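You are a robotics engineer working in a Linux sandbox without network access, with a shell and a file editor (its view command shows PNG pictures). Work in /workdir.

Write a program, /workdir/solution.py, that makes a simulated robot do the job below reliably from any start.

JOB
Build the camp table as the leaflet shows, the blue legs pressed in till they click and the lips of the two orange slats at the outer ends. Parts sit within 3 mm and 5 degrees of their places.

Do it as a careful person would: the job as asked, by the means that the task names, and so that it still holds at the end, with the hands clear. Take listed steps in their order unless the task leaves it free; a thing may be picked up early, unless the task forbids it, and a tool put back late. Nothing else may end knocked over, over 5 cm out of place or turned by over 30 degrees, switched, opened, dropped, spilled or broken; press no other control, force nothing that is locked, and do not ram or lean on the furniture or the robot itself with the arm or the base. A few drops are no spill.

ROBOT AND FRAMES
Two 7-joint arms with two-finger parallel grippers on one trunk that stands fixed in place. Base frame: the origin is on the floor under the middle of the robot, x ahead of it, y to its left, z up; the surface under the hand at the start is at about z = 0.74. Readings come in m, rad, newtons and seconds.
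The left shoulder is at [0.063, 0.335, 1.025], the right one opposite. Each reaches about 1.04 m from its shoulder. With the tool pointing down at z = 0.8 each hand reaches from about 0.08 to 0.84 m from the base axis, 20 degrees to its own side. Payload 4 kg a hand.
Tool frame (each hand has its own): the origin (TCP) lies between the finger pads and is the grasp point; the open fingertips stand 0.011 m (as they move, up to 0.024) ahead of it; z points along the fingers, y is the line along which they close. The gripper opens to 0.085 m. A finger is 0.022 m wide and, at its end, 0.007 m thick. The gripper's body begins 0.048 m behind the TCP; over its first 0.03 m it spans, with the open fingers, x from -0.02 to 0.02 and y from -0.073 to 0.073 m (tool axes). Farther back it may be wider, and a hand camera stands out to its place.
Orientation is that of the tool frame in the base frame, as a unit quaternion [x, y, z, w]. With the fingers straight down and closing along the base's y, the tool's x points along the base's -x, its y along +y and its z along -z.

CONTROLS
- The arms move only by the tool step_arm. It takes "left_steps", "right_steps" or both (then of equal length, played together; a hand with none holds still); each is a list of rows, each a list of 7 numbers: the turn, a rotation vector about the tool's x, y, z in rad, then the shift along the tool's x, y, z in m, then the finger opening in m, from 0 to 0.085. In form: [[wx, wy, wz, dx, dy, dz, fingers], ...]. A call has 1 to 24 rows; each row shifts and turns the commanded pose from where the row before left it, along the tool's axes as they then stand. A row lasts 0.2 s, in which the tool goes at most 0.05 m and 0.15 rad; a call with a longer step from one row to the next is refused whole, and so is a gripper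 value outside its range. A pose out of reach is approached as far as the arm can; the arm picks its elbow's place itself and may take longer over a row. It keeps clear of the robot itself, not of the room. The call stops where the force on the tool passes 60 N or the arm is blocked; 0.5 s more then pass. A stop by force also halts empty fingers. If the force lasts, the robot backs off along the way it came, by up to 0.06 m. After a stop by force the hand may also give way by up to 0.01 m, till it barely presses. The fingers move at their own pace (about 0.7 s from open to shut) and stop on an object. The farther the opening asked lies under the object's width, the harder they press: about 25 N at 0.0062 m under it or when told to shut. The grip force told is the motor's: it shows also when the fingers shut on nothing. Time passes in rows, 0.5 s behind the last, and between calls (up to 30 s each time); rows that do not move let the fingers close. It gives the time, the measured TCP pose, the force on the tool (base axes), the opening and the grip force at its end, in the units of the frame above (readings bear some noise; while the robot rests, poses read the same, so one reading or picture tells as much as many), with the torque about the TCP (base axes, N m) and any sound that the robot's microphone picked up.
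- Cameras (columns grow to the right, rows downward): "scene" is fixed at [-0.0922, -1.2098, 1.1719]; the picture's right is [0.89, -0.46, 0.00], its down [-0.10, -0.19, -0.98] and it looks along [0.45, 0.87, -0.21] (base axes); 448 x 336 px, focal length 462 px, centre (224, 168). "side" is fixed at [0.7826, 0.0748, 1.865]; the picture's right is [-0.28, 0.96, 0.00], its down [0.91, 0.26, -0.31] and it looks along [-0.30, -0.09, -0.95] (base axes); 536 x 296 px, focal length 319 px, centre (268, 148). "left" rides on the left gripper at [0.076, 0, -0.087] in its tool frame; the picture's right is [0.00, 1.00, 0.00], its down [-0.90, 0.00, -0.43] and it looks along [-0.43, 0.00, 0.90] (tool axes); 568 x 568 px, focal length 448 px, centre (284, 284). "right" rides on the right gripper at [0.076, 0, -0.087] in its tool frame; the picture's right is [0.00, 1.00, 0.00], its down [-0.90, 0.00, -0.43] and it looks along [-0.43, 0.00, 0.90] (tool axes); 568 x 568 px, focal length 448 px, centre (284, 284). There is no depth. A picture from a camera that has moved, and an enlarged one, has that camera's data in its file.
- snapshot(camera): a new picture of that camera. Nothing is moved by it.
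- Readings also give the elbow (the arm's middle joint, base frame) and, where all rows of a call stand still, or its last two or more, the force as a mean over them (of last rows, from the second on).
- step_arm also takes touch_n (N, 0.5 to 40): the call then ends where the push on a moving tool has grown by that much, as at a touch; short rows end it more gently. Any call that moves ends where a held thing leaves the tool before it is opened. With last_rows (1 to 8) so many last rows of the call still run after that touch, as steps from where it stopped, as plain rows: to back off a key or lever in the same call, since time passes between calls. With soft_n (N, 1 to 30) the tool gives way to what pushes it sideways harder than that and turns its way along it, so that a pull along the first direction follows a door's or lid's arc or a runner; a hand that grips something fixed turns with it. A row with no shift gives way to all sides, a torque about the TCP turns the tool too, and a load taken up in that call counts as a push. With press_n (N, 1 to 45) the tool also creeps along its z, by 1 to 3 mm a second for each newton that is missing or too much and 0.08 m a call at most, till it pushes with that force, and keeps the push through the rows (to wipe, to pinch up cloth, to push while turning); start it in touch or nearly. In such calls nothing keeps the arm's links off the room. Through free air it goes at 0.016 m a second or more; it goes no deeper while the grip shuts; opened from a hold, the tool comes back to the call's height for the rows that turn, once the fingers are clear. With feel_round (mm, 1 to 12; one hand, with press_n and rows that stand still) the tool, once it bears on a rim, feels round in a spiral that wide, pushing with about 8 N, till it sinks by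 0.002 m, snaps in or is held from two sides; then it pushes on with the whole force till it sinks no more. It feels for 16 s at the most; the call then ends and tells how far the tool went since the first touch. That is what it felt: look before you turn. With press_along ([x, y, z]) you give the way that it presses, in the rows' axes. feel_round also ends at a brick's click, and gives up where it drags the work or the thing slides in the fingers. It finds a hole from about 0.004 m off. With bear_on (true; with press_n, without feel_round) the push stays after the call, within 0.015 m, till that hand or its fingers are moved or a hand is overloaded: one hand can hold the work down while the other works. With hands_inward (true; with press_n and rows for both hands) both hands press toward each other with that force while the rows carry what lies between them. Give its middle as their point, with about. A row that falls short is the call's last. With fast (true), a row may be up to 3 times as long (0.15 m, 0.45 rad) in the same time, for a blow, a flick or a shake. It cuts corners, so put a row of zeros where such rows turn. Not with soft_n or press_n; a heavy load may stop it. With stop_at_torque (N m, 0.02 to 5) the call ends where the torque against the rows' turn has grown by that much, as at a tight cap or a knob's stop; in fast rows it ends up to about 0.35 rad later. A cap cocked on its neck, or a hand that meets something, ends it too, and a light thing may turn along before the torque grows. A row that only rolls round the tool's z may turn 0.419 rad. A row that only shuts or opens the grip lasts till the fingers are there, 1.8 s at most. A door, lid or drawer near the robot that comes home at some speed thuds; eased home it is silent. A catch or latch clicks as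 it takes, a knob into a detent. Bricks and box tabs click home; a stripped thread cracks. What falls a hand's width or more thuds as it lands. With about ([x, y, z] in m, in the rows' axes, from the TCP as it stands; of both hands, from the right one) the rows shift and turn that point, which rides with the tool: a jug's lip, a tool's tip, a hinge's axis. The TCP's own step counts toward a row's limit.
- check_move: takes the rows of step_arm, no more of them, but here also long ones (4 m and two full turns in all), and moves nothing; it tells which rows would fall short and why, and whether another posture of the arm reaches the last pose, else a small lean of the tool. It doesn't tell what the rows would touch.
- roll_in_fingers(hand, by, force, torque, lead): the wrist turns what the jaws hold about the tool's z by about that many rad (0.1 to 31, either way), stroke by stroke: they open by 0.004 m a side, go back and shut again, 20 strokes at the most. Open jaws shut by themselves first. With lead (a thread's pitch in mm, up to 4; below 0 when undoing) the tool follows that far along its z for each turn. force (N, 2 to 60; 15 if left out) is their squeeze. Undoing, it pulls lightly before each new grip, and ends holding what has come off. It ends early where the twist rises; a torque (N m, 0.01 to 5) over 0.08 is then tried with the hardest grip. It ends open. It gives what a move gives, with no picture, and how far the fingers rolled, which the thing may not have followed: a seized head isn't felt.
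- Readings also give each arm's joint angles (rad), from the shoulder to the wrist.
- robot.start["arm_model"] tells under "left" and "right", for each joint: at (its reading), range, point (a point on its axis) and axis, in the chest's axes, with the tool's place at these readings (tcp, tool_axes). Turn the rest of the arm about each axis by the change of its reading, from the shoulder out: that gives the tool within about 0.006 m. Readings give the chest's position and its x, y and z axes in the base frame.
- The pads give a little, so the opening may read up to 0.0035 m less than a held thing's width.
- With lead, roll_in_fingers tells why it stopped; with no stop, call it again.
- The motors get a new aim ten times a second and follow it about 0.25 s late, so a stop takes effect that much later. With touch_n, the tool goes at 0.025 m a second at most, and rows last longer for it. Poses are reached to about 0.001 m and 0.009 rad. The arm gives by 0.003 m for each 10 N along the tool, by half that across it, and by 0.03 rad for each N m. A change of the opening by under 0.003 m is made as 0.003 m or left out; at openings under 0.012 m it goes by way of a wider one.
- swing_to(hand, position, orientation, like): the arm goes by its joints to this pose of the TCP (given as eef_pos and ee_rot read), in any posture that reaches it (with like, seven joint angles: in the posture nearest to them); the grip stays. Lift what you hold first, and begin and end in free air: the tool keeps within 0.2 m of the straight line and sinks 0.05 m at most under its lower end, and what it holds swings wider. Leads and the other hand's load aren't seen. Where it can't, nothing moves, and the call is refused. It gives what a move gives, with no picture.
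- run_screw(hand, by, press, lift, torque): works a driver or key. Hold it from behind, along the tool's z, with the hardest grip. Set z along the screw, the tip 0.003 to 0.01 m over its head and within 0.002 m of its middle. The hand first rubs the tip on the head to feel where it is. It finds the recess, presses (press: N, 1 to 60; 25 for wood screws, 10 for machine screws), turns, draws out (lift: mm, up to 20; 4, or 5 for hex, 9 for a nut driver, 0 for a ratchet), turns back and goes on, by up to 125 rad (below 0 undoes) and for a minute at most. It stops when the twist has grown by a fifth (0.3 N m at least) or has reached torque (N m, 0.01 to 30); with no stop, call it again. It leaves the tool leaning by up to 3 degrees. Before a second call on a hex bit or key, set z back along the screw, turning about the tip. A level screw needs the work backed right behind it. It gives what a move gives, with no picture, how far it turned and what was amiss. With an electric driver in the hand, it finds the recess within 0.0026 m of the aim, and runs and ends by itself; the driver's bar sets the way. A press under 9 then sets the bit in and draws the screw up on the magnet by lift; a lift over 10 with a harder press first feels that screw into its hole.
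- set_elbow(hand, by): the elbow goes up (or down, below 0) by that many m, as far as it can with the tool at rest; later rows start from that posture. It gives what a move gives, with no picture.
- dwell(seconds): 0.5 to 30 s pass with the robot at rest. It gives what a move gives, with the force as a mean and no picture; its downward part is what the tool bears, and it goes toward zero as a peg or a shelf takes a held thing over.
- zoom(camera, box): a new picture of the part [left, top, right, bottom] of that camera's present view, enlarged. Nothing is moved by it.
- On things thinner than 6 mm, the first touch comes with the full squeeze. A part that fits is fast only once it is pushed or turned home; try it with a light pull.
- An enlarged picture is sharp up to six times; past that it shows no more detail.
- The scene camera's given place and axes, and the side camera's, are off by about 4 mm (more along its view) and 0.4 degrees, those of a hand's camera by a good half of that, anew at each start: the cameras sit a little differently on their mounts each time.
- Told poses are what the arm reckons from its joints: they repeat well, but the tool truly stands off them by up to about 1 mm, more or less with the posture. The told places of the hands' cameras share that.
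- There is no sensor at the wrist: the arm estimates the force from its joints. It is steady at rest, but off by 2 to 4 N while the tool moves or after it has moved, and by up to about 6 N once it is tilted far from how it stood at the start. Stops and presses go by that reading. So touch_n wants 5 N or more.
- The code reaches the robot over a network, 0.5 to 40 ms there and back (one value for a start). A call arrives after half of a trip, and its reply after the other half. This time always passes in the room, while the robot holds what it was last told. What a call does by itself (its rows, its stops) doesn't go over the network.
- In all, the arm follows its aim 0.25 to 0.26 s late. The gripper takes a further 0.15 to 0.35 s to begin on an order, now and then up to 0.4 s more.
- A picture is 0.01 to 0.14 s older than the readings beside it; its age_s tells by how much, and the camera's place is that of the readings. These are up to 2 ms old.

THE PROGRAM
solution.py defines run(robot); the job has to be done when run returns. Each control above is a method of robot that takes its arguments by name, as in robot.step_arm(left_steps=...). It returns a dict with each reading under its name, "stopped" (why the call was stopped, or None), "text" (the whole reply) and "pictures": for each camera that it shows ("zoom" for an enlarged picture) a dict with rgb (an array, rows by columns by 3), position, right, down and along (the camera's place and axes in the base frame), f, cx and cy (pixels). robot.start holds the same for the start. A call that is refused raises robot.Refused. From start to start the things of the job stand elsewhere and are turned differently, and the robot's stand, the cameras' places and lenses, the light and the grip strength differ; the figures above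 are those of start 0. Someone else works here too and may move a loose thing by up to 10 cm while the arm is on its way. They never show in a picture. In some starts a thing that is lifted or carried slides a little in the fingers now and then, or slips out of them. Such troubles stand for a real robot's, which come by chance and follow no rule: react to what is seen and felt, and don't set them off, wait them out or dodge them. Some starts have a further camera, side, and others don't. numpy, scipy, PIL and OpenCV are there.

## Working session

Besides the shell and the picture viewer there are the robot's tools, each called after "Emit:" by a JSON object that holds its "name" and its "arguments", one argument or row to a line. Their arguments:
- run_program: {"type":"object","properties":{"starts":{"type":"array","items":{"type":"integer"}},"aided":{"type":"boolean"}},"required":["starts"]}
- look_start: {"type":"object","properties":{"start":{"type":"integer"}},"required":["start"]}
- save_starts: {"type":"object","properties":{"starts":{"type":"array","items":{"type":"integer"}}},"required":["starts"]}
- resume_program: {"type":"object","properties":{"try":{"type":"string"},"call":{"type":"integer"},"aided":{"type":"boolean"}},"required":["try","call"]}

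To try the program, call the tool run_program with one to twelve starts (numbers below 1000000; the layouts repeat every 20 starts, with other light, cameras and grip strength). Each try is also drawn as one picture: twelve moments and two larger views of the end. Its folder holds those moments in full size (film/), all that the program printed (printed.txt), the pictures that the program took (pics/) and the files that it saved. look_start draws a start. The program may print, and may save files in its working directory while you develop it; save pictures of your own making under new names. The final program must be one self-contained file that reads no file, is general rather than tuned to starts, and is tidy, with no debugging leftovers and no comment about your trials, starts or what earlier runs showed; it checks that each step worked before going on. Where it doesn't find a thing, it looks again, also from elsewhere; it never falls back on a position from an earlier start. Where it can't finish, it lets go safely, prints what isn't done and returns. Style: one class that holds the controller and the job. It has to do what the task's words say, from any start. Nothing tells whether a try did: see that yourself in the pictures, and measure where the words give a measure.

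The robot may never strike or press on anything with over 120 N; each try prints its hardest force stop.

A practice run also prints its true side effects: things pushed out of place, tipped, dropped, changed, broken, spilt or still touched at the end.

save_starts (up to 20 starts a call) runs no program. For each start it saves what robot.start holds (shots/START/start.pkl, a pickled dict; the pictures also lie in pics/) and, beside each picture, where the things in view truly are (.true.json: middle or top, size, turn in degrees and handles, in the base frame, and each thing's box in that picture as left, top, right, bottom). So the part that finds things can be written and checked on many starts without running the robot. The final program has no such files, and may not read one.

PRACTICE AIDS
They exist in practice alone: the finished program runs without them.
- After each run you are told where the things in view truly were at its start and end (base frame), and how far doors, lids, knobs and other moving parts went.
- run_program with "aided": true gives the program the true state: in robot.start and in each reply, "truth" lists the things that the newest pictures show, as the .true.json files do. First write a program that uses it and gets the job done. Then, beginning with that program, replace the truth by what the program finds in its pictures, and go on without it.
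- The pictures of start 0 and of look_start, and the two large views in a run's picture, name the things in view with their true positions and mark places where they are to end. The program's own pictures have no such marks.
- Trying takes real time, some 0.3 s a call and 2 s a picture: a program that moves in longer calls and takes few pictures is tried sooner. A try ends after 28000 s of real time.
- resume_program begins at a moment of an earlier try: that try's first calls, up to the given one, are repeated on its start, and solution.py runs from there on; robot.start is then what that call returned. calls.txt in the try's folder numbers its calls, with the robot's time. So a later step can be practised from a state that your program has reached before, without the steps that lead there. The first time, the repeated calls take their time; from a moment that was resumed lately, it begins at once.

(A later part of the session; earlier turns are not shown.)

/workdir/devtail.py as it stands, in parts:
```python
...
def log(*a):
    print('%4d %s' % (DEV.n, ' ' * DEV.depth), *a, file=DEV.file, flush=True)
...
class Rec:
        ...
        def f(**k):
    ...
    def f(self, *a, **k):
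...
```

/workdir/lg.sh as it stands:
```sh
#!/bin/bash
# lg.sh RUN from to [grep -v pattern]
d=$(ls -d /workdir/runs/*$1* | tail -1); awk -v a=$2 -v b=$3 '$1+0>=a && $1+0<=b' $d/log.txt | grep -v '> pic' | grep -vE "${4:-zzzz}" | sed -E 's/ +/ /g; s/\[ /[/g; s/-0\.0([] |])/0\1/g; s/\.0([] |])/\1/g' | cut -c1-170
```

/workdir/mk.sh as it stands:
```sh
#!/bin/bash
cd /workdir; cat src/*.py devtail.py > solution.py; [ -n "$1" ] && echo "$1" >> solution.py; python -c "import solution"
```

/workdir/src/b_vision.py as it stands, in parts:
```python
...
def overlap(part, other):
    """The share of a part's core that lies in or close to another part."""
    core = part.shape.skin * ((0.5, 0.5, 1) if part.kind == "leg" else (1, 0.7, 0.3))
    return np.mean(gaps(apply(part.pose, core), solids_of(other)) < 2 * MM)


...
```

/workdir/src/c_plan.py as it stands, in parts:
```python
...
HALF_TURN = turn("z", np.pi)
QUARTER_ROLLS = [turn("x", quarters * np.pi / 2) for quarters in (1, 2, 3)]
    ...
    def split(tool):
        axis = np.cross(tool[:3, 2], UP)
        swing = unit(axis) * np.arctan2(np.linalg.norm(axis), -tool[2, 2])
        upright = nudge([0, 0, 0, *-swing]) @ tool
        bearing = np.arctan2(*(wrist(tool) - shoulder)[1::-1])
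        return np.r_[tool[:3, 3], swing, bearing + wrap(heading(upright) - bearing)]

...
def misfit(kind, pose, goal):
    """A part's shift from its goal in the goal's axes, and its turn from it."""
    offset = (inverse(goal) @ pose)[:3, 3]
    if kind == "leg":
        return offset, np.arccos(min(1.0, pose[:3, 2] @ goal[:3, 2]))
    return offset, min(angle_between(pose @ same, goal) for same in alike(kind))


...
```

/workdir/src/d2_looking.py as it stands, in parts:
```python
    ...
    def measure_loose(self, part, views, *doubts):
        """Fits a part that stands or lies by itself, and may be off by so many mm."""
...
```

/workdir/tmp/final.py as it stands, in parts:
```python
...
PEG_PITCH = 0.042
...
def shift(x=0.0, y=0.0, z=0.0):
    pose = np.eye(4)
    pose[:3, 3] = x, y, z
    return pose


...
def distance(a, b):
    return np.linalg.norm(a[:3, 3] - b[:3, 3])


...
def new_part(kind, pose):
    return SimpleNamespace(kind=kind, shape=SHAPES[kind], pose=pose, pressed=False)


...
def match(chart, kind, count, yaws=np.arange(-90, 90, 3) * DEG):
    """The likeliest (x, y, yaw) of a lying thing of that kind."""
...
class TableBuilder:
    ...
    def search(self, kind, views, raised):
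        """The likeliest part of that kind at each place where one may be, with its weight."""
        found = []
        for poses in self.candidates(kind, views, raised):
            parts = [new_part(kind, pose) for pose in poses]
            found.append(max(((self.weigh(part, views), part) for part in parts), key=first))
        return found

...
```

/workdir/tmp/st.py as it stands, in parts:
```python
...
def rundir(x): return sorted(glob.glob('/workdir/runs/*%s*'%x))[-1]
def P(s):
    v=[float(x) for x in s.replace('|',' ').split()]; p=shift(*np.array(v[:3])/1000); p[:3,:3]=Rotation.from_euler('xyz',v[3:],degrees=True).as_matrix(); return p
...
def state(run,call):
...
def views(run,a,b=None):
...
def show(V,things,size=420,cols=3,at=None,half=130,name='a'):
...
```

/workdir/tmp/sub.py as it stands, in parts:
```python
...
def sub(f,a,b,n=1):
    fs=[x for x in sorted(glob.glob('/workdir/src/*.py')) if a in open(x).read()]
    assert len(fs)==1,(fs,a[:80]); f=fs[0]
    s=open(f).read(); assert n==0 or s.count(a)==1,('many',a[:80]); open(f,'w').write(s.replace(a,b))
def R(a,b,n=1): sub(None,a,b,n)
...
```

```bash
cd /workdir && ./lg.sh 030_start167 300 335 'zzz' | grep -E 'rail|review|survey|follow|find_parts' | cut -c1-150 | head -50; cd tmp; cat > t.py <<'EOF'
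from st import *
V=views('030_start167',[323,326,329,332,335,394])
show(V,[new_part('rail',P('549.9 124.1 764.5|0 0.1 88.2')),new_part('rail',P('592.4 16.9 764.4|-0.2 0 88.2'))],size=500)
EOF
python t.py
```

```text
 303 take right rail[542.4 18.7 764|-0.4 0.1 88.5] way[0 0 17.6|180 0 0]38 
 306 fit rail v1 [543.1 17.8 764.4|-0.3 0.2 88.3] d [0.8 -0.9 0.4] 0.2 n472 s0.70 x0.64 
 309 fit rail v1 [542.6 17 764.5|-0.3 0.2 88.1] d [-0.6 -0.8 0. ] 0.1 n451 s0.08 x0.03 BAD
 309 SETBACK the rail is no longer where it was
 311 review 
 335 find_parts 8 items 
 335 sfit rail v8 [548.6 82.2 764.4|-0.1 0 88.2] d [0.3 0.8 -0. ] 1.2 n4179 s0.72 x0.74 
 335 sfit rail v8 [547.8 82.6 766.4|91.3 -0.2 88.2] d [-0.5 1.2 2. ] 1.8 n3438 s0.28 x0.11 BAD
 335 sfit rail v8 [548.6 82.4 764.5|179.9 0.1 88.2] d [0.2 0.9 -11.9] 1.2 n1376 s0.69 x0.75 
 335 sfit rail v8 [548.7 82.4 764.3|-90.2 0.2 88.2] d [0.4 0.9 -0.1] 1.2 n3694 s0.23 x0.13 BAD
 335 sfit rail v8 [549.9 124.1 764.5|0 0.1 88.2] d [-1.5 -5.3 0.1] 1.2 n3995 s0.56 x0.53 
 335 weight 1061 rail[549.9 124.1 764.5|0 0.1 88.2]
 335 sfit rail v8 [548.9 119.3 766.6|91.1 0.1 88.2] d [-2.4 -10.2 2.2] 1.7 n3285 s0.24 x0.05 BAD
 335 sfit rail v8 [549.6 118.6 765.1|-179.9 0 88.2] d [-1.8 -10.8 -11.3] 1.2 n1351 s0.40 x0.11 
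 335 sfit rail v8 [550 128.8 764.9|-90 0.1 88.2] d [-1.3 -0.7 0.5] 1.2 n3419 s0.18 x0.04 BAD
 335 sfit rail v8 [548.6 82.2 764.4|-0.1 0 88.2] d [3.3 6.8 -0. ] 1.2 n4176 s0.72 x0.74 
 335 sfit rail v8 [547.8 82.6 766.3|91.3 -0.1 88.2] d [2.5 7.2 1.9] 1.8 n3441 s0.28 x0.11 BAD
 335 sfit rail v8 [548.6 82.4 764.5|179.9 0.1 88.2] d [3.2 6.9 -11.9] 1.2 n1375 s0.69 x0.75 
 335 sfit rail v8 [548.7 82.4 764.3|-90.2 0.2 88.2] d [3.4 6.9 -0.1] 1.2 n3692 s0.23 x0.13 BAD
 335 sfit rail v8 [545.2 -21.3 764.8|0.2 -0.3 88.2] d [5.9 -0.7 0.4] 1.3 n4420 s0.16 x0.08 BAD
 335 sfit rail v8 [544.6 -18 766.7|90.8 0.2 88.1] d [5.2 2.5 2.3] 1.4 n3541 s0.19 x0.03 BAD
 335 sfit rail v8 [545.2 -21.2 765.3|-180 0.2 88.1] d [5.8 -0.7 -11.1] 1.1 n1392 s0.36 x0.13 
 335 sfit rail v8 [545.5 -17.8 764.8|-90.1 -0.2 88.2] d [6.1 2.7 0.4] 1.2 n3810 s0.15 x0.03 BAD
 335 sfit rail v8 [548.6 82.2 764.4|-0.1 0 88.2] d [-11.7 -2.2 -0. ] 1.2 n4177 s0.72 x0.74 
 335 sfit rail v8 [547.9 82.6 766.3|91.2 -0.1 88.2] d [-12.5 -1.8 1.9] 1.7 n3439 s0.28 x0.11 BAD
 335 sfit rail v8 [548.6 82.4 764.5|179.9 0.1 88.2] d [-11.8 -2.1 -11.9] 1.2 n1375 s0.69 x0.75 
 335 sfit rail v8 [548.7 82.4 764.3|-90.2 0.2 88.2] d [-11.6 -2.1 -0.1] 1.2 n3692 s0.23 x0.13 BAD
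 335 sfit rail v8 [547.8 59.4 765|0.1 0.1 88.2] d [-9.6 -1.1 0.5] 1.2 n4476 s0.21 x0.12 BAD
 335 sfit rail v8 [547.2 63.6 766.6|91.2 0.1 88.2] d [-10.2 3.1 2.2] 1.7 n3530 s0.24 x0.02 BAD
 335 sfit rail v8 [547.7 59.5 765.1|-179.9 0 88.2] d [-9.6 -0.9 -11.3] 1.2 n1405 s0.47 x0.18 
 335 sfit rail v8 [548.2 67.6 764.9|-90.1 0 88.2] d [-9.2 7.2 0.5] 1.2 n3772 s0.19 x0.02 BAD
 335 sfit rail v8 [548 62 764.9|-90 -0.1 88.2] d [14.6 1.6 0.5] 1.2 n3815 s0.18 x0.02 BAD
 335 sfit rail v8 [548.7 82.4 764.3|-90.1 0.1 88.2] d [15.4 0.9 -0.1] 1.2 n3689 s0.23 x0.12 BAD
 335 sfit rail v8 [548.6 82.2 764.4|0.1 0 -91.8] d [-17.7 -2.2 -0. ] 1.8 n4177 s0.72 x0.74 
 335 sfit rail v8 [574.7 82.7 768.6|90 1 -91.4] d [8.3 -1.8 4.2] 1.7 n3910 s0.22 x0.05 BAD
 335 sfit rail v8 [573.7 65.5 769.8|90.3 0.1 -91.8] d [7.4 2.1 5.4] 1.8 n4053 s0.21 x0.04 BAD
 335 fit rail v8 [592.4 16.9 764.4|-0.2 0 88.2] d [0. -0.4 0.4] 0.3 n4905 s0.72 x0.73 
 335 fit rail v8 [549.9 124.1 764.5|0 0.1 88.2] d [0. -0. -0.] 0 n3995 s0.56 x0.53 
 335 fill (rail,-1) t=594 clock=450
```

```bash
cd /workdir/tmp && cat > t.py <<'EOF'
from st import *
import glob
def test(run):
    L=open(rundir(run)+'/log.txt').read().splitlines()
    b=None
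    for i,l in enumerate(L):
        m=re.match(r'\s*(\d+)\s+take (\w+) rail',l)
        if not m: continue
        n=int(m.group(1)); f=[x for x in L[i:i+14] if 'fit rail v2' in x]
        if not f: continue
        k=int(f[0].split()[0]); pose=P(re.search(r'\[([^\]]*)\]',f[0]).group(1))
        b=b or state(run,40)
        V=views(run,n+1,k); part=new_part('rail',pose); b.parts=[part]; out=[]
        for d in (0,-.042,.042):
            part.pose=pose@shift(d); r=b.measure_loose(part,V,3); out.append('%.0f(n%d s%.2f x%.2f)'%(r.evidence,r.count,r.share,r.cross_share))
        print(run,n,len(V),*out)
for r in ('030_start167','030_start163','030_start168','030_start158','029_start159','030_start171'): test(r)
EOF
python t.py
```

```text
030_start167 347 2 353(n917 s0.64 x0.55) 271(n996 s0.52 x0.47) 253(n778 s0.58 x0.51)
030_start167 391 2 276(n779 s0.60 x0.54) 370(n918 s0.65 x0.58) 216(n632 s0.59 x0.53)
030_start167 522 2 326(n919 s0.61 x0.53) 399(n1004 s0.65 x0.53) 281(n778 s0.61 x0.53)
030_start167 658 2 337(n919 s0.62 x0.53) 405(n1002 s0.65 x0.54) 280(n779 s0.61 x0.52)
030_start167 792 2 306(n919 s0.58 x0.53) 373(n1001 s0.62 x0.54) 257(n781 s0.58 x0.53)
030_start167 915 2 338(n903 s0.62 x0.56) 403(n998 s0.65 x0.56) 284(n779 s0.62 x0.55)
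030_start167 1010 2 381(n926 s0.66 x0.56) 307(n1007 s0.55 x0.50) 282(n781 s0.61 x0.54)
030_start163 296 2 364(n876 s0.67 x0.53) 284(n962 s0.55 x0.46) 274(n779 s0.60 x0.49)
030_start163 340 2 151(n733 s0.46 x0.45) 91(n811 s0.36 x0.33) 86(n597 s0.39 x0.31)
030_start163 356 2 221(n786 s0.53 x0.45) 132(n634 s0.46 x0.40) 148(n858 s0.42 x0.41)
030_start168 294 2 383(n806 s0.73 x0.59) 302(n901 s0.58 x0.48) 277(n663 s0.67 x0.55)
030_start168 344 2 398(n904 s0.69 x0.56) 320(n987 s0.57 x0.48) 294(n786 s0.62 x0.52)
030_start158 300 2 386(n864 s0.70 x0.58) 320(n958 s0.58 x0.49) 294(n766 s0.63 x0.54)
030_start158 347 2 320(n826 s0.64 x0.54) 266(n764 s0.60 x0.49) 261(n909 s0.54 x0.46)
029_start159 339 2 326(n880 s0.62 x0.55) 253(n964 s0.51 x0.47) 248(n778 s0.57 x0.51)
029_start159 386 2 320(n895 s0.61 x0.48) 237(n980 s0.49 x0.40) 223(n780 s0.54 x0.43)
030_start171 285 2 273(n928 s0.54 x0.43) 184(n780 s0.49 x0.40) 182(n1092 s0.42 x0.36)
030_start171 334 2 242(n923 s0.51 x0.37) 177(n769 s0.48 x0.32) 165(n1098 s0.40 x0.24)
```

```bash
cd /workdir && cat tmp/sub.py && cat > tmp/e5.py <<'EOF'
exec(open('/workdir/tmp/sub.py').read())
R('''# The turns of a part that are easily taken for one another.
RIVALS = {"orange": [HALF_TURN], "spine": QUARTER_ROLLS[:1], "skid": QUARTER_ROLLS[::2], "rail": QUARTER_ROLLS}
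''','''# The turns and shifts of a part that are easily taken for one another.
RIVALS = {"orange": [HALF_TURN], "spine": QUARTER_ROLLS[:1], "skid": QUARTER_ROLLS[::2],
          "rail": QUARTER_ROLLS + [shift(-PEG_PITCH), shift(PEG_PITCH)]}
''')
R('''        """Tells if the part is turned another way than thought, and corrects its pose then."""''','''        """Tells if the part lies another way than thought, and corrects its pose then."""''')
R('''        if misfit(part.kind, part.pose, pose)[1] < 0.5:
''','''        if misfit(part.kind, part.pose, pose)[1] < 0.5 and distance(part.pose, pose) < PEG_PITCH / 2:
''')
R('''        if any(overlap(part, decoy) > 0.7 for decoy in self.decoys if decoy.kind == part.kind):
''','''        if result.share < 0.55 and any(overlap(part, decoy) > 0.7 for decoy in self.decoys if decoy.kind == part.kind):
''')
EOF
python tmp/e5.py && ./mk.sh && awk 'length>120' src/*.py; cat src/b_vision.py
```

```text
import glob
def sub(f,a,b,n=1):
    fs=[x for x in sorted(glob.glob('/workdir/src/*.py')) if a in open(x).read()]
    assert len(fs)==1,(fs,a[:80]); f=fs[0]
    s=open(f).read(); assert n==0 or s.count(a)==1,('many',a[:80]); open(f,'w').write(s.replace(a,b))
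def R(a,b,n=1): sub(None,a,b,n)
def D(name,new):
    """replace a whole def"""
    import re
    hits=[]
    for f in sorted(glob.glob('/workdir/src/*.py')):
        s=open(f).read(); m=re.search(r'^( *)def %s\('%name,s,re.M)
        if m and len(m.group(1))<=4: hits.append((f,s,m))
    assert len(hits)==1,(name,len(hits)); f,s,m=hits[0]; ind=len(m.group(1))
    e=re.search(r'\n+(?= {0,%d}[^\s)\]])'%ind,s[m.end():]); end=m.end()+e.start() if e else len(s.rstrip('\n'))
    new=new.strip('\n')
    open(f,'w').write(s[:m.start()]+new+s[end:] if new else s[:m.start()]+s[end:].lstrip('\n'))
V=B=G=C=None

# ---------------------------------------------------------------- pictures

def blurred(image, sigma):
    return cv2.GaussianBlur(image, (0, 0), sigma)


def camera_pose(picture):
    pose = shift(*picture["position"])
    axes = np.array([picture[k] for k in ("right", "down", "along")], float).T
    pose[:3, :3] = Rotation.from_matrix(axes).as_matrix()
    return pose


def ramp(values, low, high):
    return np.clip((values - low) / (high - low), 0, 1)


def find_edges(rgb):
    """The colour gradients, their noise floor, and the sharp edges as doubled angles."""
    smooth = blurred(rgb, 0.8)
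    gx, gy = (cv2.Sobel(smooth, cv2.CV_32F, dx, 1 - dx, scale=1 / 8) for dx in (1, 0))
    cos, sin = (gx * gx - gy * gy).mean(axis=2), (2 * gx * gy).mean(axis=2)
    slope = np.hypot(cos, sin) ** 0.5
    floor = 1.5 * np.median(slope) + 0.012 * blurred(rgb.mean(axis=2), 3) + 0.05
    ridge = np.maximum(slope - blurred(slope, 2.5), 0)
    strength = ridge ** 2 / (ridge ** 2 + floor ** 2) / (slope ** 2 + 1e-6)
    return gx, gy, floor, np.dstack([cos * strength, sin * strength])


def tones(rgb):
    """The logarithms of red and green, and how warm and how greenish each pixel is."""
    red, green, blue = np.moveaxis(np.log(blurred(np.float32(rgb), 1.0) + 4), 2, 0)
    return red, green, red - blue, green - (red + blue) / 2


def colour_cast(pictures):
    """A camera's excess of warmth and of green, going by the mat: the coolest green that abounds."""
    _, green, warmth, tint = tones(np.vstack([picture["rgb"] for picture in pictures]))
    mat = (tint > 0.045) & (tint < 0.16) & (green > np.log(70)) & (green < np.log(235))
    counts, bounds = np.histogram(warmth[mat], np.arange(-0.6, 0.2, 0.02))
    mat &= np.abs(warmth - bounds[np.argmax(counts > 0.4 * counts.max()) + 1]) < 0.08
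    return (np.median(warmth[mat]) + 0.10, np.median(tint[mat]) - 0.10) if mat.mean() > 0.02 else (0, 0)


def find_paints(rgb, cast):
    """How well each pixel suits each colour."""
    red, green, warmth, tint = tones(rgb)
    glare = ramp(red, np.log(239), np.log(256))
    warmth, tint = warmth - (1 - glare) * cast[0], tint - (1 - glare) * cast[1]
    warm, cold = ramp(warmth + 0.04 * glare, 0.08, 0.20), ramp(warmth, -0.15, -0.32)
    greenish = ramp(tint, 0.025, 0.065)
    orange = ramp(tint / np.maximum(warmth, 0.1), 0.14, 0.05)
    white = 0.7 * ramp(green, np.log(230), np.log(250)) * glare
    return {"plain": (1 - warm) * (1 - greenish), "mat": (1 - warm) * greenish * (1 - glare),
            "blue": cold, "warm": np.maximum(warm, white), "orange": np.maximum(warm * orange, white),
            "bamboo": np.maximum(warm * (1 - orange), white)}


def packed(image):
    """The image in fixed point, to save memory; sample() reads it."""
    return np.round(np.atleast_3d(image) * np.float32(256)).astype(np.int16)


def sample(image, pixels):
    """Bilinear values of a packed image at a two-dimensional array of pixels."""
    values = cv2.remap(image, pixels.astype(np.float32), None, cv2.INTER_LINEAR)
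    return values * np.float32(1 / 256)


def make_view(picture, pose, cover=(), cast=(0, 0)):
    """Prepares a picture taken from the camera pose; cover is what rides in front of it."""
    rgb = np.asarray(picture["rgb"], np.float32)
    gx, gy, floor, edges = map(packed, find_edges(rgb))
    return SimpleNamespace(
        rgb=rgb.astype(np.uint8), pose=pose, eye=pose[:3, 3], f=picture["f"], cover=list(cover),
        centre=np.array([picture["cx"], picture["cy"]]) - 0.5, size=np.array(rgb.shape[1::-1]),
        gradients=(gx, gy), floor=floor, edges={0: edges},
        paints={name: packed(paint) for name, paint in find_paints(rgb, cast).items()})


def edge_field(view, sigma):
    """Edge strength times the doubled edge angle's cosine and sine, spread by sigma."""
    if sigma not in view.edges:
        view.edges[sigma] = packed(blurred(view.edges[0] * np.float32(max(1.0, 0.85 * sigma) / 256), sigma))
    return view.edges[sigma]


def project(view, points):
    local = (points - view.eye) @ view.pose[:3, :3]
    depth = np.maximum(local[..., 2], 1e-3)
    return local[..., :2] / depth[..., None] * view.f + view.centre, depth


def inside(view, pixels, margin=3):
    return ((pixels >= margin) & (pixels < view.size - 1 - margin)).all(axis=-1)


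def edge_points(thing, eye):
    """Points and tangents of a body's edges, with the outlines of its round solids."""
    shape = thing.shape
    samples = [(shape.points, shape.tangents)]
    seen_from = apply(inverse(thing.pose), eye)
    for (x, z0, r0), (_, z1, r1) in shape.cones:
        dx, dy = seen_from[0] - x, seen_from[1]
        ratio = (r0 + (r1 - r0) * (seen_from[2] - z0) / (z1 - z0)) / (np.hypot(dx, dy) + 1e-9)
        for side in (-1, 1) if abs(ratio) < 1 else ():
            a = np.arctan2(dy, dx) + side * np.arccos(ratio)
            ends = [np.array([x + r * np.cos(a), r * np.sin(a), z]) for z, r in ((z0, r0), (z1, r1))]
            samples.append(line_points(*ends))
    return (apply(thing.pose, np.vstack([p for p, _ in samples])),
            np.vstack([t for _, t in samples]) @ thing.pose[:3, :3].T)


def in_sight(view, points, blockers):
    pixels = project(view, points)[0]
    seen = inside(view, pixels)
    for blocker in blockers:
        corners = project(view, apply(blocker.pose, blocker.shape.corners))[0]
        behind = seen & ((pixels > corners.min(axis=0)) & (pixels < corners.max(axis=0))).all(axis=1)
        if behind.any():
            seen[behind] = ~hidden(points[behind], view.eye, solids_of(blocker))
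    return seen


def trace_of(view, points, frame):
    """The points' pixels, and how these move with the points and with the frame."""
    pixels, depth = project(view, points)
    axes = view.pose[:3, :3].T
    lens = (view.f * axes[None, :2] - (pixels - view.centre)[:, :, None] * axes[2]) / depth[:, None, None]
    lever = points - frame[:3, 3]
    motion = np.stack([np.broadcast_to(a, lever.shape) for a in frame[:3, :3].T]
                      + [np.cross(a, lever) for a in frame[:3, :3].T], axis=2)
    return SimpleNamespace(view=view, pixels=pixels, lens=lens, motion=lens @ motion)


def outline(view, bodies, others, frame):
    """The trace of the bodies' visible edges, with their normals in the picture."""
    points, tangents = map(np.vstack, zip(*(edge_points(b, view.eye) for b in bodies)))
    seen = in_sight(view, points, [*bodies, *others, *view.cover])
    seen &= np.linalg.norm(np.cross(unit(points - view.eye), tangents), axis=1) > 0.25
    trace = trace_of(view, points[seen], frame)
    trace.normals = unit(np.einsum("nij,nj->ni", trace.lens, tangents[seen]))[:, ::-1] * (1, -1)
    return trace


def blue_trace(view, leg, others, frame):
    """A trace across the ends and sides of a leg's blue body; its signs tell where it should be blue."""
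    marks = np.array([(7, 0, z) for z in np.r_[-22.5:23:3, 60.5:82:3]]
                     + [(0, y, z) for y in (-10, -4.5, 4.5, 10) for z in range(7, 70, 12)])
    facing = unit(apply(inverse(leg.pose), view.eye) * (1, 1, 0))
    points = apply(leg.pose, marks * MM @ [facing, np.cross(UP, facing), UP])
    trace = trace_of(view, points, frame)
    blue = (np.abs(marks[:, 1:] - (0, 37)) < (7, 37)).all(axis=1)
    trace.signs = np.where(blue, 1, -1) * in_sight(view, points, [*others, *view.cover])
    return trace


def trial_pixels(trace, deltas):
    return trace.pixels + (deltas @ trace.motion.reshape(-1, 6).T).reshape(len(deltas), -1, 2)


def edge_agreement(trace, deltas, sigma):
    """Summed edge strength under an outline, for each trial motion."""
    field = sample(edge_field(trace.view, sigma), trial_pixels(trace, deltas))
    nx, ny = trace.normals.T.astype(np.float32)
    return np.clip(field[..., 0] * (nx * nx - ny * ny) + field[..., 1] * (2 * nx * ny), 0, 1).sum(axis=1)


def edge_offsets(trace, reach):
    """How far along each normal the nearest clear edge lies, and how clear it is."""
    steps = np.arange(-reach - 0.5, reach + 0.6, 0.5)
    pixels = trace.pixels[:, None] + steps[:, None] * trace.normals[:, None]
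    gx, gy = (sample(gradient, pixels) for gradient in trace.view.gradients)
    nx, ny = (n[:, None, None] for n in trace.normals.T)
    across = np.sqrt(((gx * nx + gy * ny) ** 2).mean(axis=2))
    along = np.sqrt(((gx * ny - gy * nx) ** 2).mean(axis=2))
    floor = 1.5 * sample(trace.view.floor, trace.pixels[:, None])
    middle, before, after = across[:, 1:-1], across[:, :-2], across[:, 2:]
    clear = np.maximum(middle - along[:, 1:-1], 0) ** 2
    clear = clear / (clear + floor ** 2) * ((middle >= before) & (middle > after))
    offset = steps[1:-1] + 0.25 * (after - before) / np.maximum(2 * middle - before - after, 1e-6)
    best = np.argmax(clear * np.exp(-0.5 * (steps[1:-1] / reach) ** 2), axis=1)
    rows = np.arange(len(best))
    return np.clip(offset[rows, best], -reach, reach), clear[rows, best]


def fit(bodies, views, spread, frame, others=(), bare_leg=False):
    """Finds the rigid motion that lays the bodies' edges on those in the views.

    spread gives the doubt about shift (mm) and turn (degrees) along the frame's
    axes. A bare leg is also held to its blue colour. The result has the motion,
    the share of edge points that found an edge, their number, and that share
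    among the edges that run across the frame's x.
    """
    spread = np.maximum(spread, 1e-3) * np.repeat([MM, DEG], 3)
    prior = np.diag(spread ** -2.0)
    random = np.random.default_rng(0)

    def motion(delta):
        return frame @ nudge(delta) @ inverse(frame)

    def traces(delta):
        placed = [body(b.shape, motion(delta) @ b.pose) for b in bodies]
        found = [outline(v, placed, others, frame @ shift(*delta[:3])) for v in views]
        return [t for t in found if len(t.pixels) >= 8]

    def across(found):
        return np.vstack([np.einsum("ni,nij->nj", t.normals, t.motion) for t in found])

    best, elite = np.zeros(6), np.zeros((1, 6))
    found = traces(best)
    if not found:
        return SimpleNamespace(motion=np.eye(4), share=0.0, count=0, cross_share=0.0)
    blues = [blue_trace(view, bodies[0], others, frame) for view in views if bare_leg]
    doubt = np.sqrt(np.mean((across(found) * spread) ** 2) * 6)
    levels = [s for s in (6, 4, 2.5, 1.5) if s < 0.45 * doubt] + [1.0, 0.7]
    for index, sigma in enumerate(levels):
        slopes = across(found)
        scatter = np.linalg.inv(prior * 2 + slopes.T @ slopes / len(slopes) / (0.7 * sigma) ** 2)
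        for repeat in range(2):
            if index == repeat == 0:
                trials = random.normal(size=(1500, 6)) * spread
            else:
                trials = (elite[random.integers(len(elite), size=300)]
                          + random.normal(size=(300, 6)) @ np.linalg.cholesky(scatter).T)
            trials = np.vstack([elite, trials])
            score = sum(edge_agreement(t, trials - best, sigma) for t in found) / len(slopes)
            score += 0.04 / len(views) * sum(sample(t.view.paints["blue"], trial_pixels(t, trials)) @ t.signs
                                             for t in blues)
            score -= 0.002 * ((trials / spread) ** 2).sum(axis=1)
            elite = trials[np.argsort(-score)[:max(6, 24 - 6 * index)]]
        best = elite[0]
        found = traces(best) or found
    for reach in (2.5, 2.0, 1.5):
        slopes = across(found)
        offset, clear = map(np.concatenate, zip(*(edge_offsets(t, reach) for t in found)))
        step = np.zeros(6)
        for _ in range(4):
            weight = 0.5 * clear / (1 + ((offset - slopes @ step) / 0.7) ** 2)
            step = np.linalg.solve(prior + (slopes.T * weight) @ slopes,
                                   (slopes.T * weight) @ offset - prior @ best)
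        hits = clear * np.exp(-0.5 * (offset - slopes @ step) ** 2)
        best = best + step
        found = traces(best) or found
    return SimpleNamespace(motion=motion(best), share=hits.mean(), count=len(hits),
                           cross_share=np.average(hits, weights=slopes[:, 0] ** 2 + 1e-9))


def paint_share(part, views, others=(), paint=None):
    """The share of a part's visible surface that shows its colour, or that paint."""
    skin = part.shape.skin[:len(part.shape.paint):2]
    within = skin * (0.97, 0.7, 0.8)
    if part.kind == "leg":
        skin = skin[(skin[:, 2] > 0.025) & (skin[:, 2] < 0.07)]
        within, others = skin * (0.4, 0.4, 1), [*others, body(LEG_TOP, part.pose)]
    skin, within, values = apply(part.pose, skin), apply(part.pose, within), []
    for view in views:
        seen = in_sight(view, skin, [part]) & in_sight(view, within, [*others, *view.cover])
        if seen.any():
            pixels = project(view, within[seen])[0]
            values.append(sample(view.paints[paint or part.shape.paint[0]], pixels[:, None]).ravel())
    return float(np.concatenate(values).mean()) if values else 0.0


# ---------------------------------------------------------------- searching

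CELL = 3 * MM
CLEARLY_SEEN, FAINTLY_SEEN = 70, 20     # weights of evidence for a part


def uncovered(view, blockers):
    """A mask of the pixels that neither the fingers nor the blockers take up."""
    mask = np.ones(view.size[::-1], np.uint8)
    for thing in [*view.cover, *blockers]:
        for corners in thing.shape.solids:
            pixels, depth = project(view, apply(thing.pose, corners))
            if depth.min() > 0.01:
                cv2.fillConvexPoly(mask, cv2.convexHull(np.round(pixels).astype(np.int32)), 0)
    return cv2.erode(mask, np.ones((5, 5), np.uint8))


def make_chart(views, area, height, blockers=()):
    """Paints and edges of all views, laid on the level plane at that height.

    area is (x0, x1, y0, y1); rows run along y and columns along x.
    """
    size = [int((high - low) / CELL) for low, high in (area[:2], area[2:])]
    x, y = np.meshgrid(*(low + (np.arange(2 * n) - 0.5) * CELL / 2 for low, n in zip(area[::2], size)))
    total, layers = 1e-3, {}
    for view in views:
        pixels = project(view, np.dstack([x, y, np.full_like(x, height)]))[0].astype(np.float32)
        weight = sample(packed(uncovered(view, blockers)), pixels) * inside(view, pixels)
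        rgb = cv2.remap(np.float32(view.rgb), pixels, None, cv2.INTER_LINEAR, borderMode=cv2.BORDER_REFLECT)
        cos, sin = np.moveaxis(find_edges(rgb)[3], 2, 0)
        values = {name: sample(view.paints[name], pixels) for name in ("plain", "mat", "warm")}
        for name, value in {**values, "cos": cos, "sin": sin}.items():
            layers[name] = layers.get(name, 0) + value * weight
        total = total + weight
    layers = {name: cv2.resize((layer / total).astype(np.float32), size, interpolation=cv2.INTER_AREA)
              for name, layer in layers.items()}
    return SimpleNamespace(layers=layers, origin=np.array(area[::2]))


def stencil(boxes, rings=(), around=8, contrast=1.0):
    """Sample points (mm) of a plan view: weights for the paint, and edges with directions."""
    boxes = np.array(boxes, float)
    low, high = boxes[:, ::2].min(axis=0) - around, boxes[:, 1::2].max(axis=0) + around
    grid = np.stack(np.meshgrid(*map(np.arange, low, high + 1, (2, 2))), axis=2).reshape(-1, 2)
    outside = np.maximum(boxes[:, ::2] - grid[:, None], grid[:, None] - boxes[:, 1::2]).max(axis=2).min(axis=1)
    within, beside = outside < -1, (outside > 2) & (outside <= around)
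    samples = [ring_points((x, 0, radius), 24) for x, radius in rings]
    for x0, x1, y0, y1 in boxes:
        corners = np.array([(x0, y0, 0), (x1, y0, 0), (x1, y1, 0), (x0, y1, 0)])
        samples += [line_points(corners[i - 1], corners[i], 1.0, 60) for i in range(4)]
    tangents = np.vstack([t for _, t in samples])
    return SimpleNamespace(
        area=grid * MM, weights=within / within.sum() - contrast * beside / beside.sum(),
        edge=np.vstack([p for p, _ in samples])[:, :2] * MM,
        normals=np.arctan2(tangents[:, 0], -tangents[:, 1]))


SLAT_STENCIL = stencil([(-95, 95, -19, 19)], [(-70, 4.6), (70, 4.6)], contrast=0.3)
STENCILS = {
    "spine": (stencil([(-114, -25, -9, 9), (-25, 25, -19, 19), (25, 114, -9, 9)]), "plain"),
    "skid": (stencil([(-82, 82, -10, 10)], [(-70, 8.5), (70, 8.5)], around=12), "plain"),
    "rail": (stencil([(-146, 146, -9, 9)], around=12), "plain"),
    "bamboo": (SLAT_STENCIL, "warm"), "orange": (SLAT_STENCIL, "warm"),
    "slat on edge": (stencil([(-95, 95, -6, 6)], around=20, contrast=0.3), "warm"),
    "mat": (stencil([(-165, 165, -440, 440)], around=20), "mat"),
    "leaflet": (stencil([(0, 30, -210, 210)], around=14, contrast=1.5), "plain")}


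def splat(points, weights, yaw):
    half = int(np.linalg.norm(points, axis=1).max() / CELL) + 1
    cells = np.round(points @ turn("z", yaw)[:2, :2].T / CELL).astype(int) + half
    kernel = np.zeros((2 * half + 1, 2 * half + 1), np.float32)
    np.add.at(kernel, (cells[:, 1], cells[:, 0]), weights)
    return kernel


def peaks(score, count, least):
    rows, columns = np.nonzero((score == ndimage.maximum_filter(score, 9)) & (score > least))
    order = np.argsort(-score[rows, columns])[:count]
    return zip(rows[order], columns[order])


def match(chart, kind, count, yaws=np.arange(-90, 90, 3) * DEG):
    """The likeliest (x, y, yaw) of a lying thing of that kind."""
    shape, paint = STENCILS[kind]
    layers = [chart.layers[paint]] + [blurred(chart.layers[k], 0.7) for k in ("cos", "sin")]
    scores = []
    for yaw in yaws:
        doubled = 2 * (shape.normals + yaw)
        kernels = [splat(shape.area, shape.weights, yaw)]
        kernels += [splat(shape.edge, 4 * f(doubled) / len(doubled), yaw) for f in (np.cos, np.sin)]
        scores.append(sum(cv2.filter2D(layer, -1, kernel, borderType=cv2.BORDER_CONSTANT)
                          for layer, kernel in zip(layers, kernels)))
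    best, score = np.argmax(scores, axis=0), np.max(scores, axis=0)
    return [(*(chart.origin + CELL * np.array([column, row])), yaws[best[row, column]])
            for row, column in peaks(score, count, 0.5)]


def match_standing(views, area, foot, blockers, count):
    """The likeliest (x, y) of upright legs whose feet are at that height."""
    x, y = np.meshgrid(np.arange(*area[:2], CELL), np.arange(*area[2:], CELL))
    total, votes = 0.0, 0.5
    for view in views:
        mask = uncovered(view, blockers)
        for height in np.arange(0.03, 0.095, 0.01):
            pixels = project(view, np.dstack([x, y, np.full_like(x, foot + height)]))[0]
            shown = view.paints["plain"] // 2 + view.paints["blue"] * (height < 0.074)
            total = total + sample(shown * mask[..., None], pixels)
            votes = votes + sample(packed(mask), pixels)
    score = blurred(total / votes, 1.0)
    return [(x[cell], y[cell]) for cell in peaks(score, count, 0.45)]


def match_fallen(views, area, floor, known, count):
    """The likeliest middles and directions of the blue bodies of legs that lie or lean anywhere."""
    maps = [(view.paints["blue"][..., 0] / np.float32(256) - 0.3) * uncovered(view, known) for view in views]
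    maps = [packed(blurred(blue, 2.5)) for blue in maps]
    marks = np.array([*itertools.product(range(-33, 34, 11), (-11, -3.5, 3.5, 11)), (-48, 0), (48, 0)])
    signs = np.where((np.abs(marks) < (37, 7)).all(axis=1), 1, -0.7)

    def fitness(view, blue):
        across = np.cross(trials[:, 3:], unit(trials[:, :3] - view.eye))
        points = trials[:, None, :3] + marks * MM @ np.stack([trials[:, 3:], unit(across)], axis=1)
        return np.linalg.norm(across, axis=1) * (sample(blue, project(view, points)[0]) @ signs)

    x, y = np.meshgrid(np.arange(*area[:2], CELL), np.arange(*area[2:], CELL))
    heights = np.arange(0.0, 0.15, 0.01)
    volume = np.array([(1 - z) * sum(sample(blue, project(view, np.dstack([x, y, np.full_like(x, floor + z)]))[0])
                                     for view, blue in zip(views, maps)) for z in heights])
    random, found = np.random.default_rng(0), []
    for cell in peaks(volume.max(axis=0), count, 0.4):
        elite = np.array([[x[cell], y[cell], floor + heights[np.argmax(volume[:, *cell])], 0, 0, 0]])
        for scatter in (1, 0.6, 0.4, 0.25, 0.15, 0.1, 0.05):
            trials = elite[random.integers(len(elite), size=1500)]
            trials += scatter * random.normal(size=trials.shape) * np.repeat([0.015, 0.7], 3)
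            trials[:, 3:] = unit(trials[:, 3:])
            low = trials[:, 2] - 0.037 * np.abs(trials[:, 5]) - floor
            score = sum(map(fitness, views, maps)) - 10 * low + 1000 * np.minimum(low + 0.01, 0)
            elite = trials[np.argsort(-score)[:int(5 + 40 * scatter)]]
        if all(np.linalg.norm(elite[0, :3] - middle) > 0.01 for middle, _ in found):
            found.append((elite[0, :3], elite[0, 3:]))
    return found


def overlap(part, other):
    """The share of a part's core that lies in or close to another part."""
    core = part.shape.skin * ((0.5, 0.5, 1) if part.kind == "leg" else (1, 0.7, 0.3))
    return np.mean(gaps(apply(part.pose, core), solids_of(other)) < 2 * MM)


def distance_map(free):
    return cv2.distanceTransform(free.astype(np.uint8), cv2.DIST_L2, 5) * CELL
```

```bash
cd /workdir && cp -r src old/src_031
```

```text
(no output)
```

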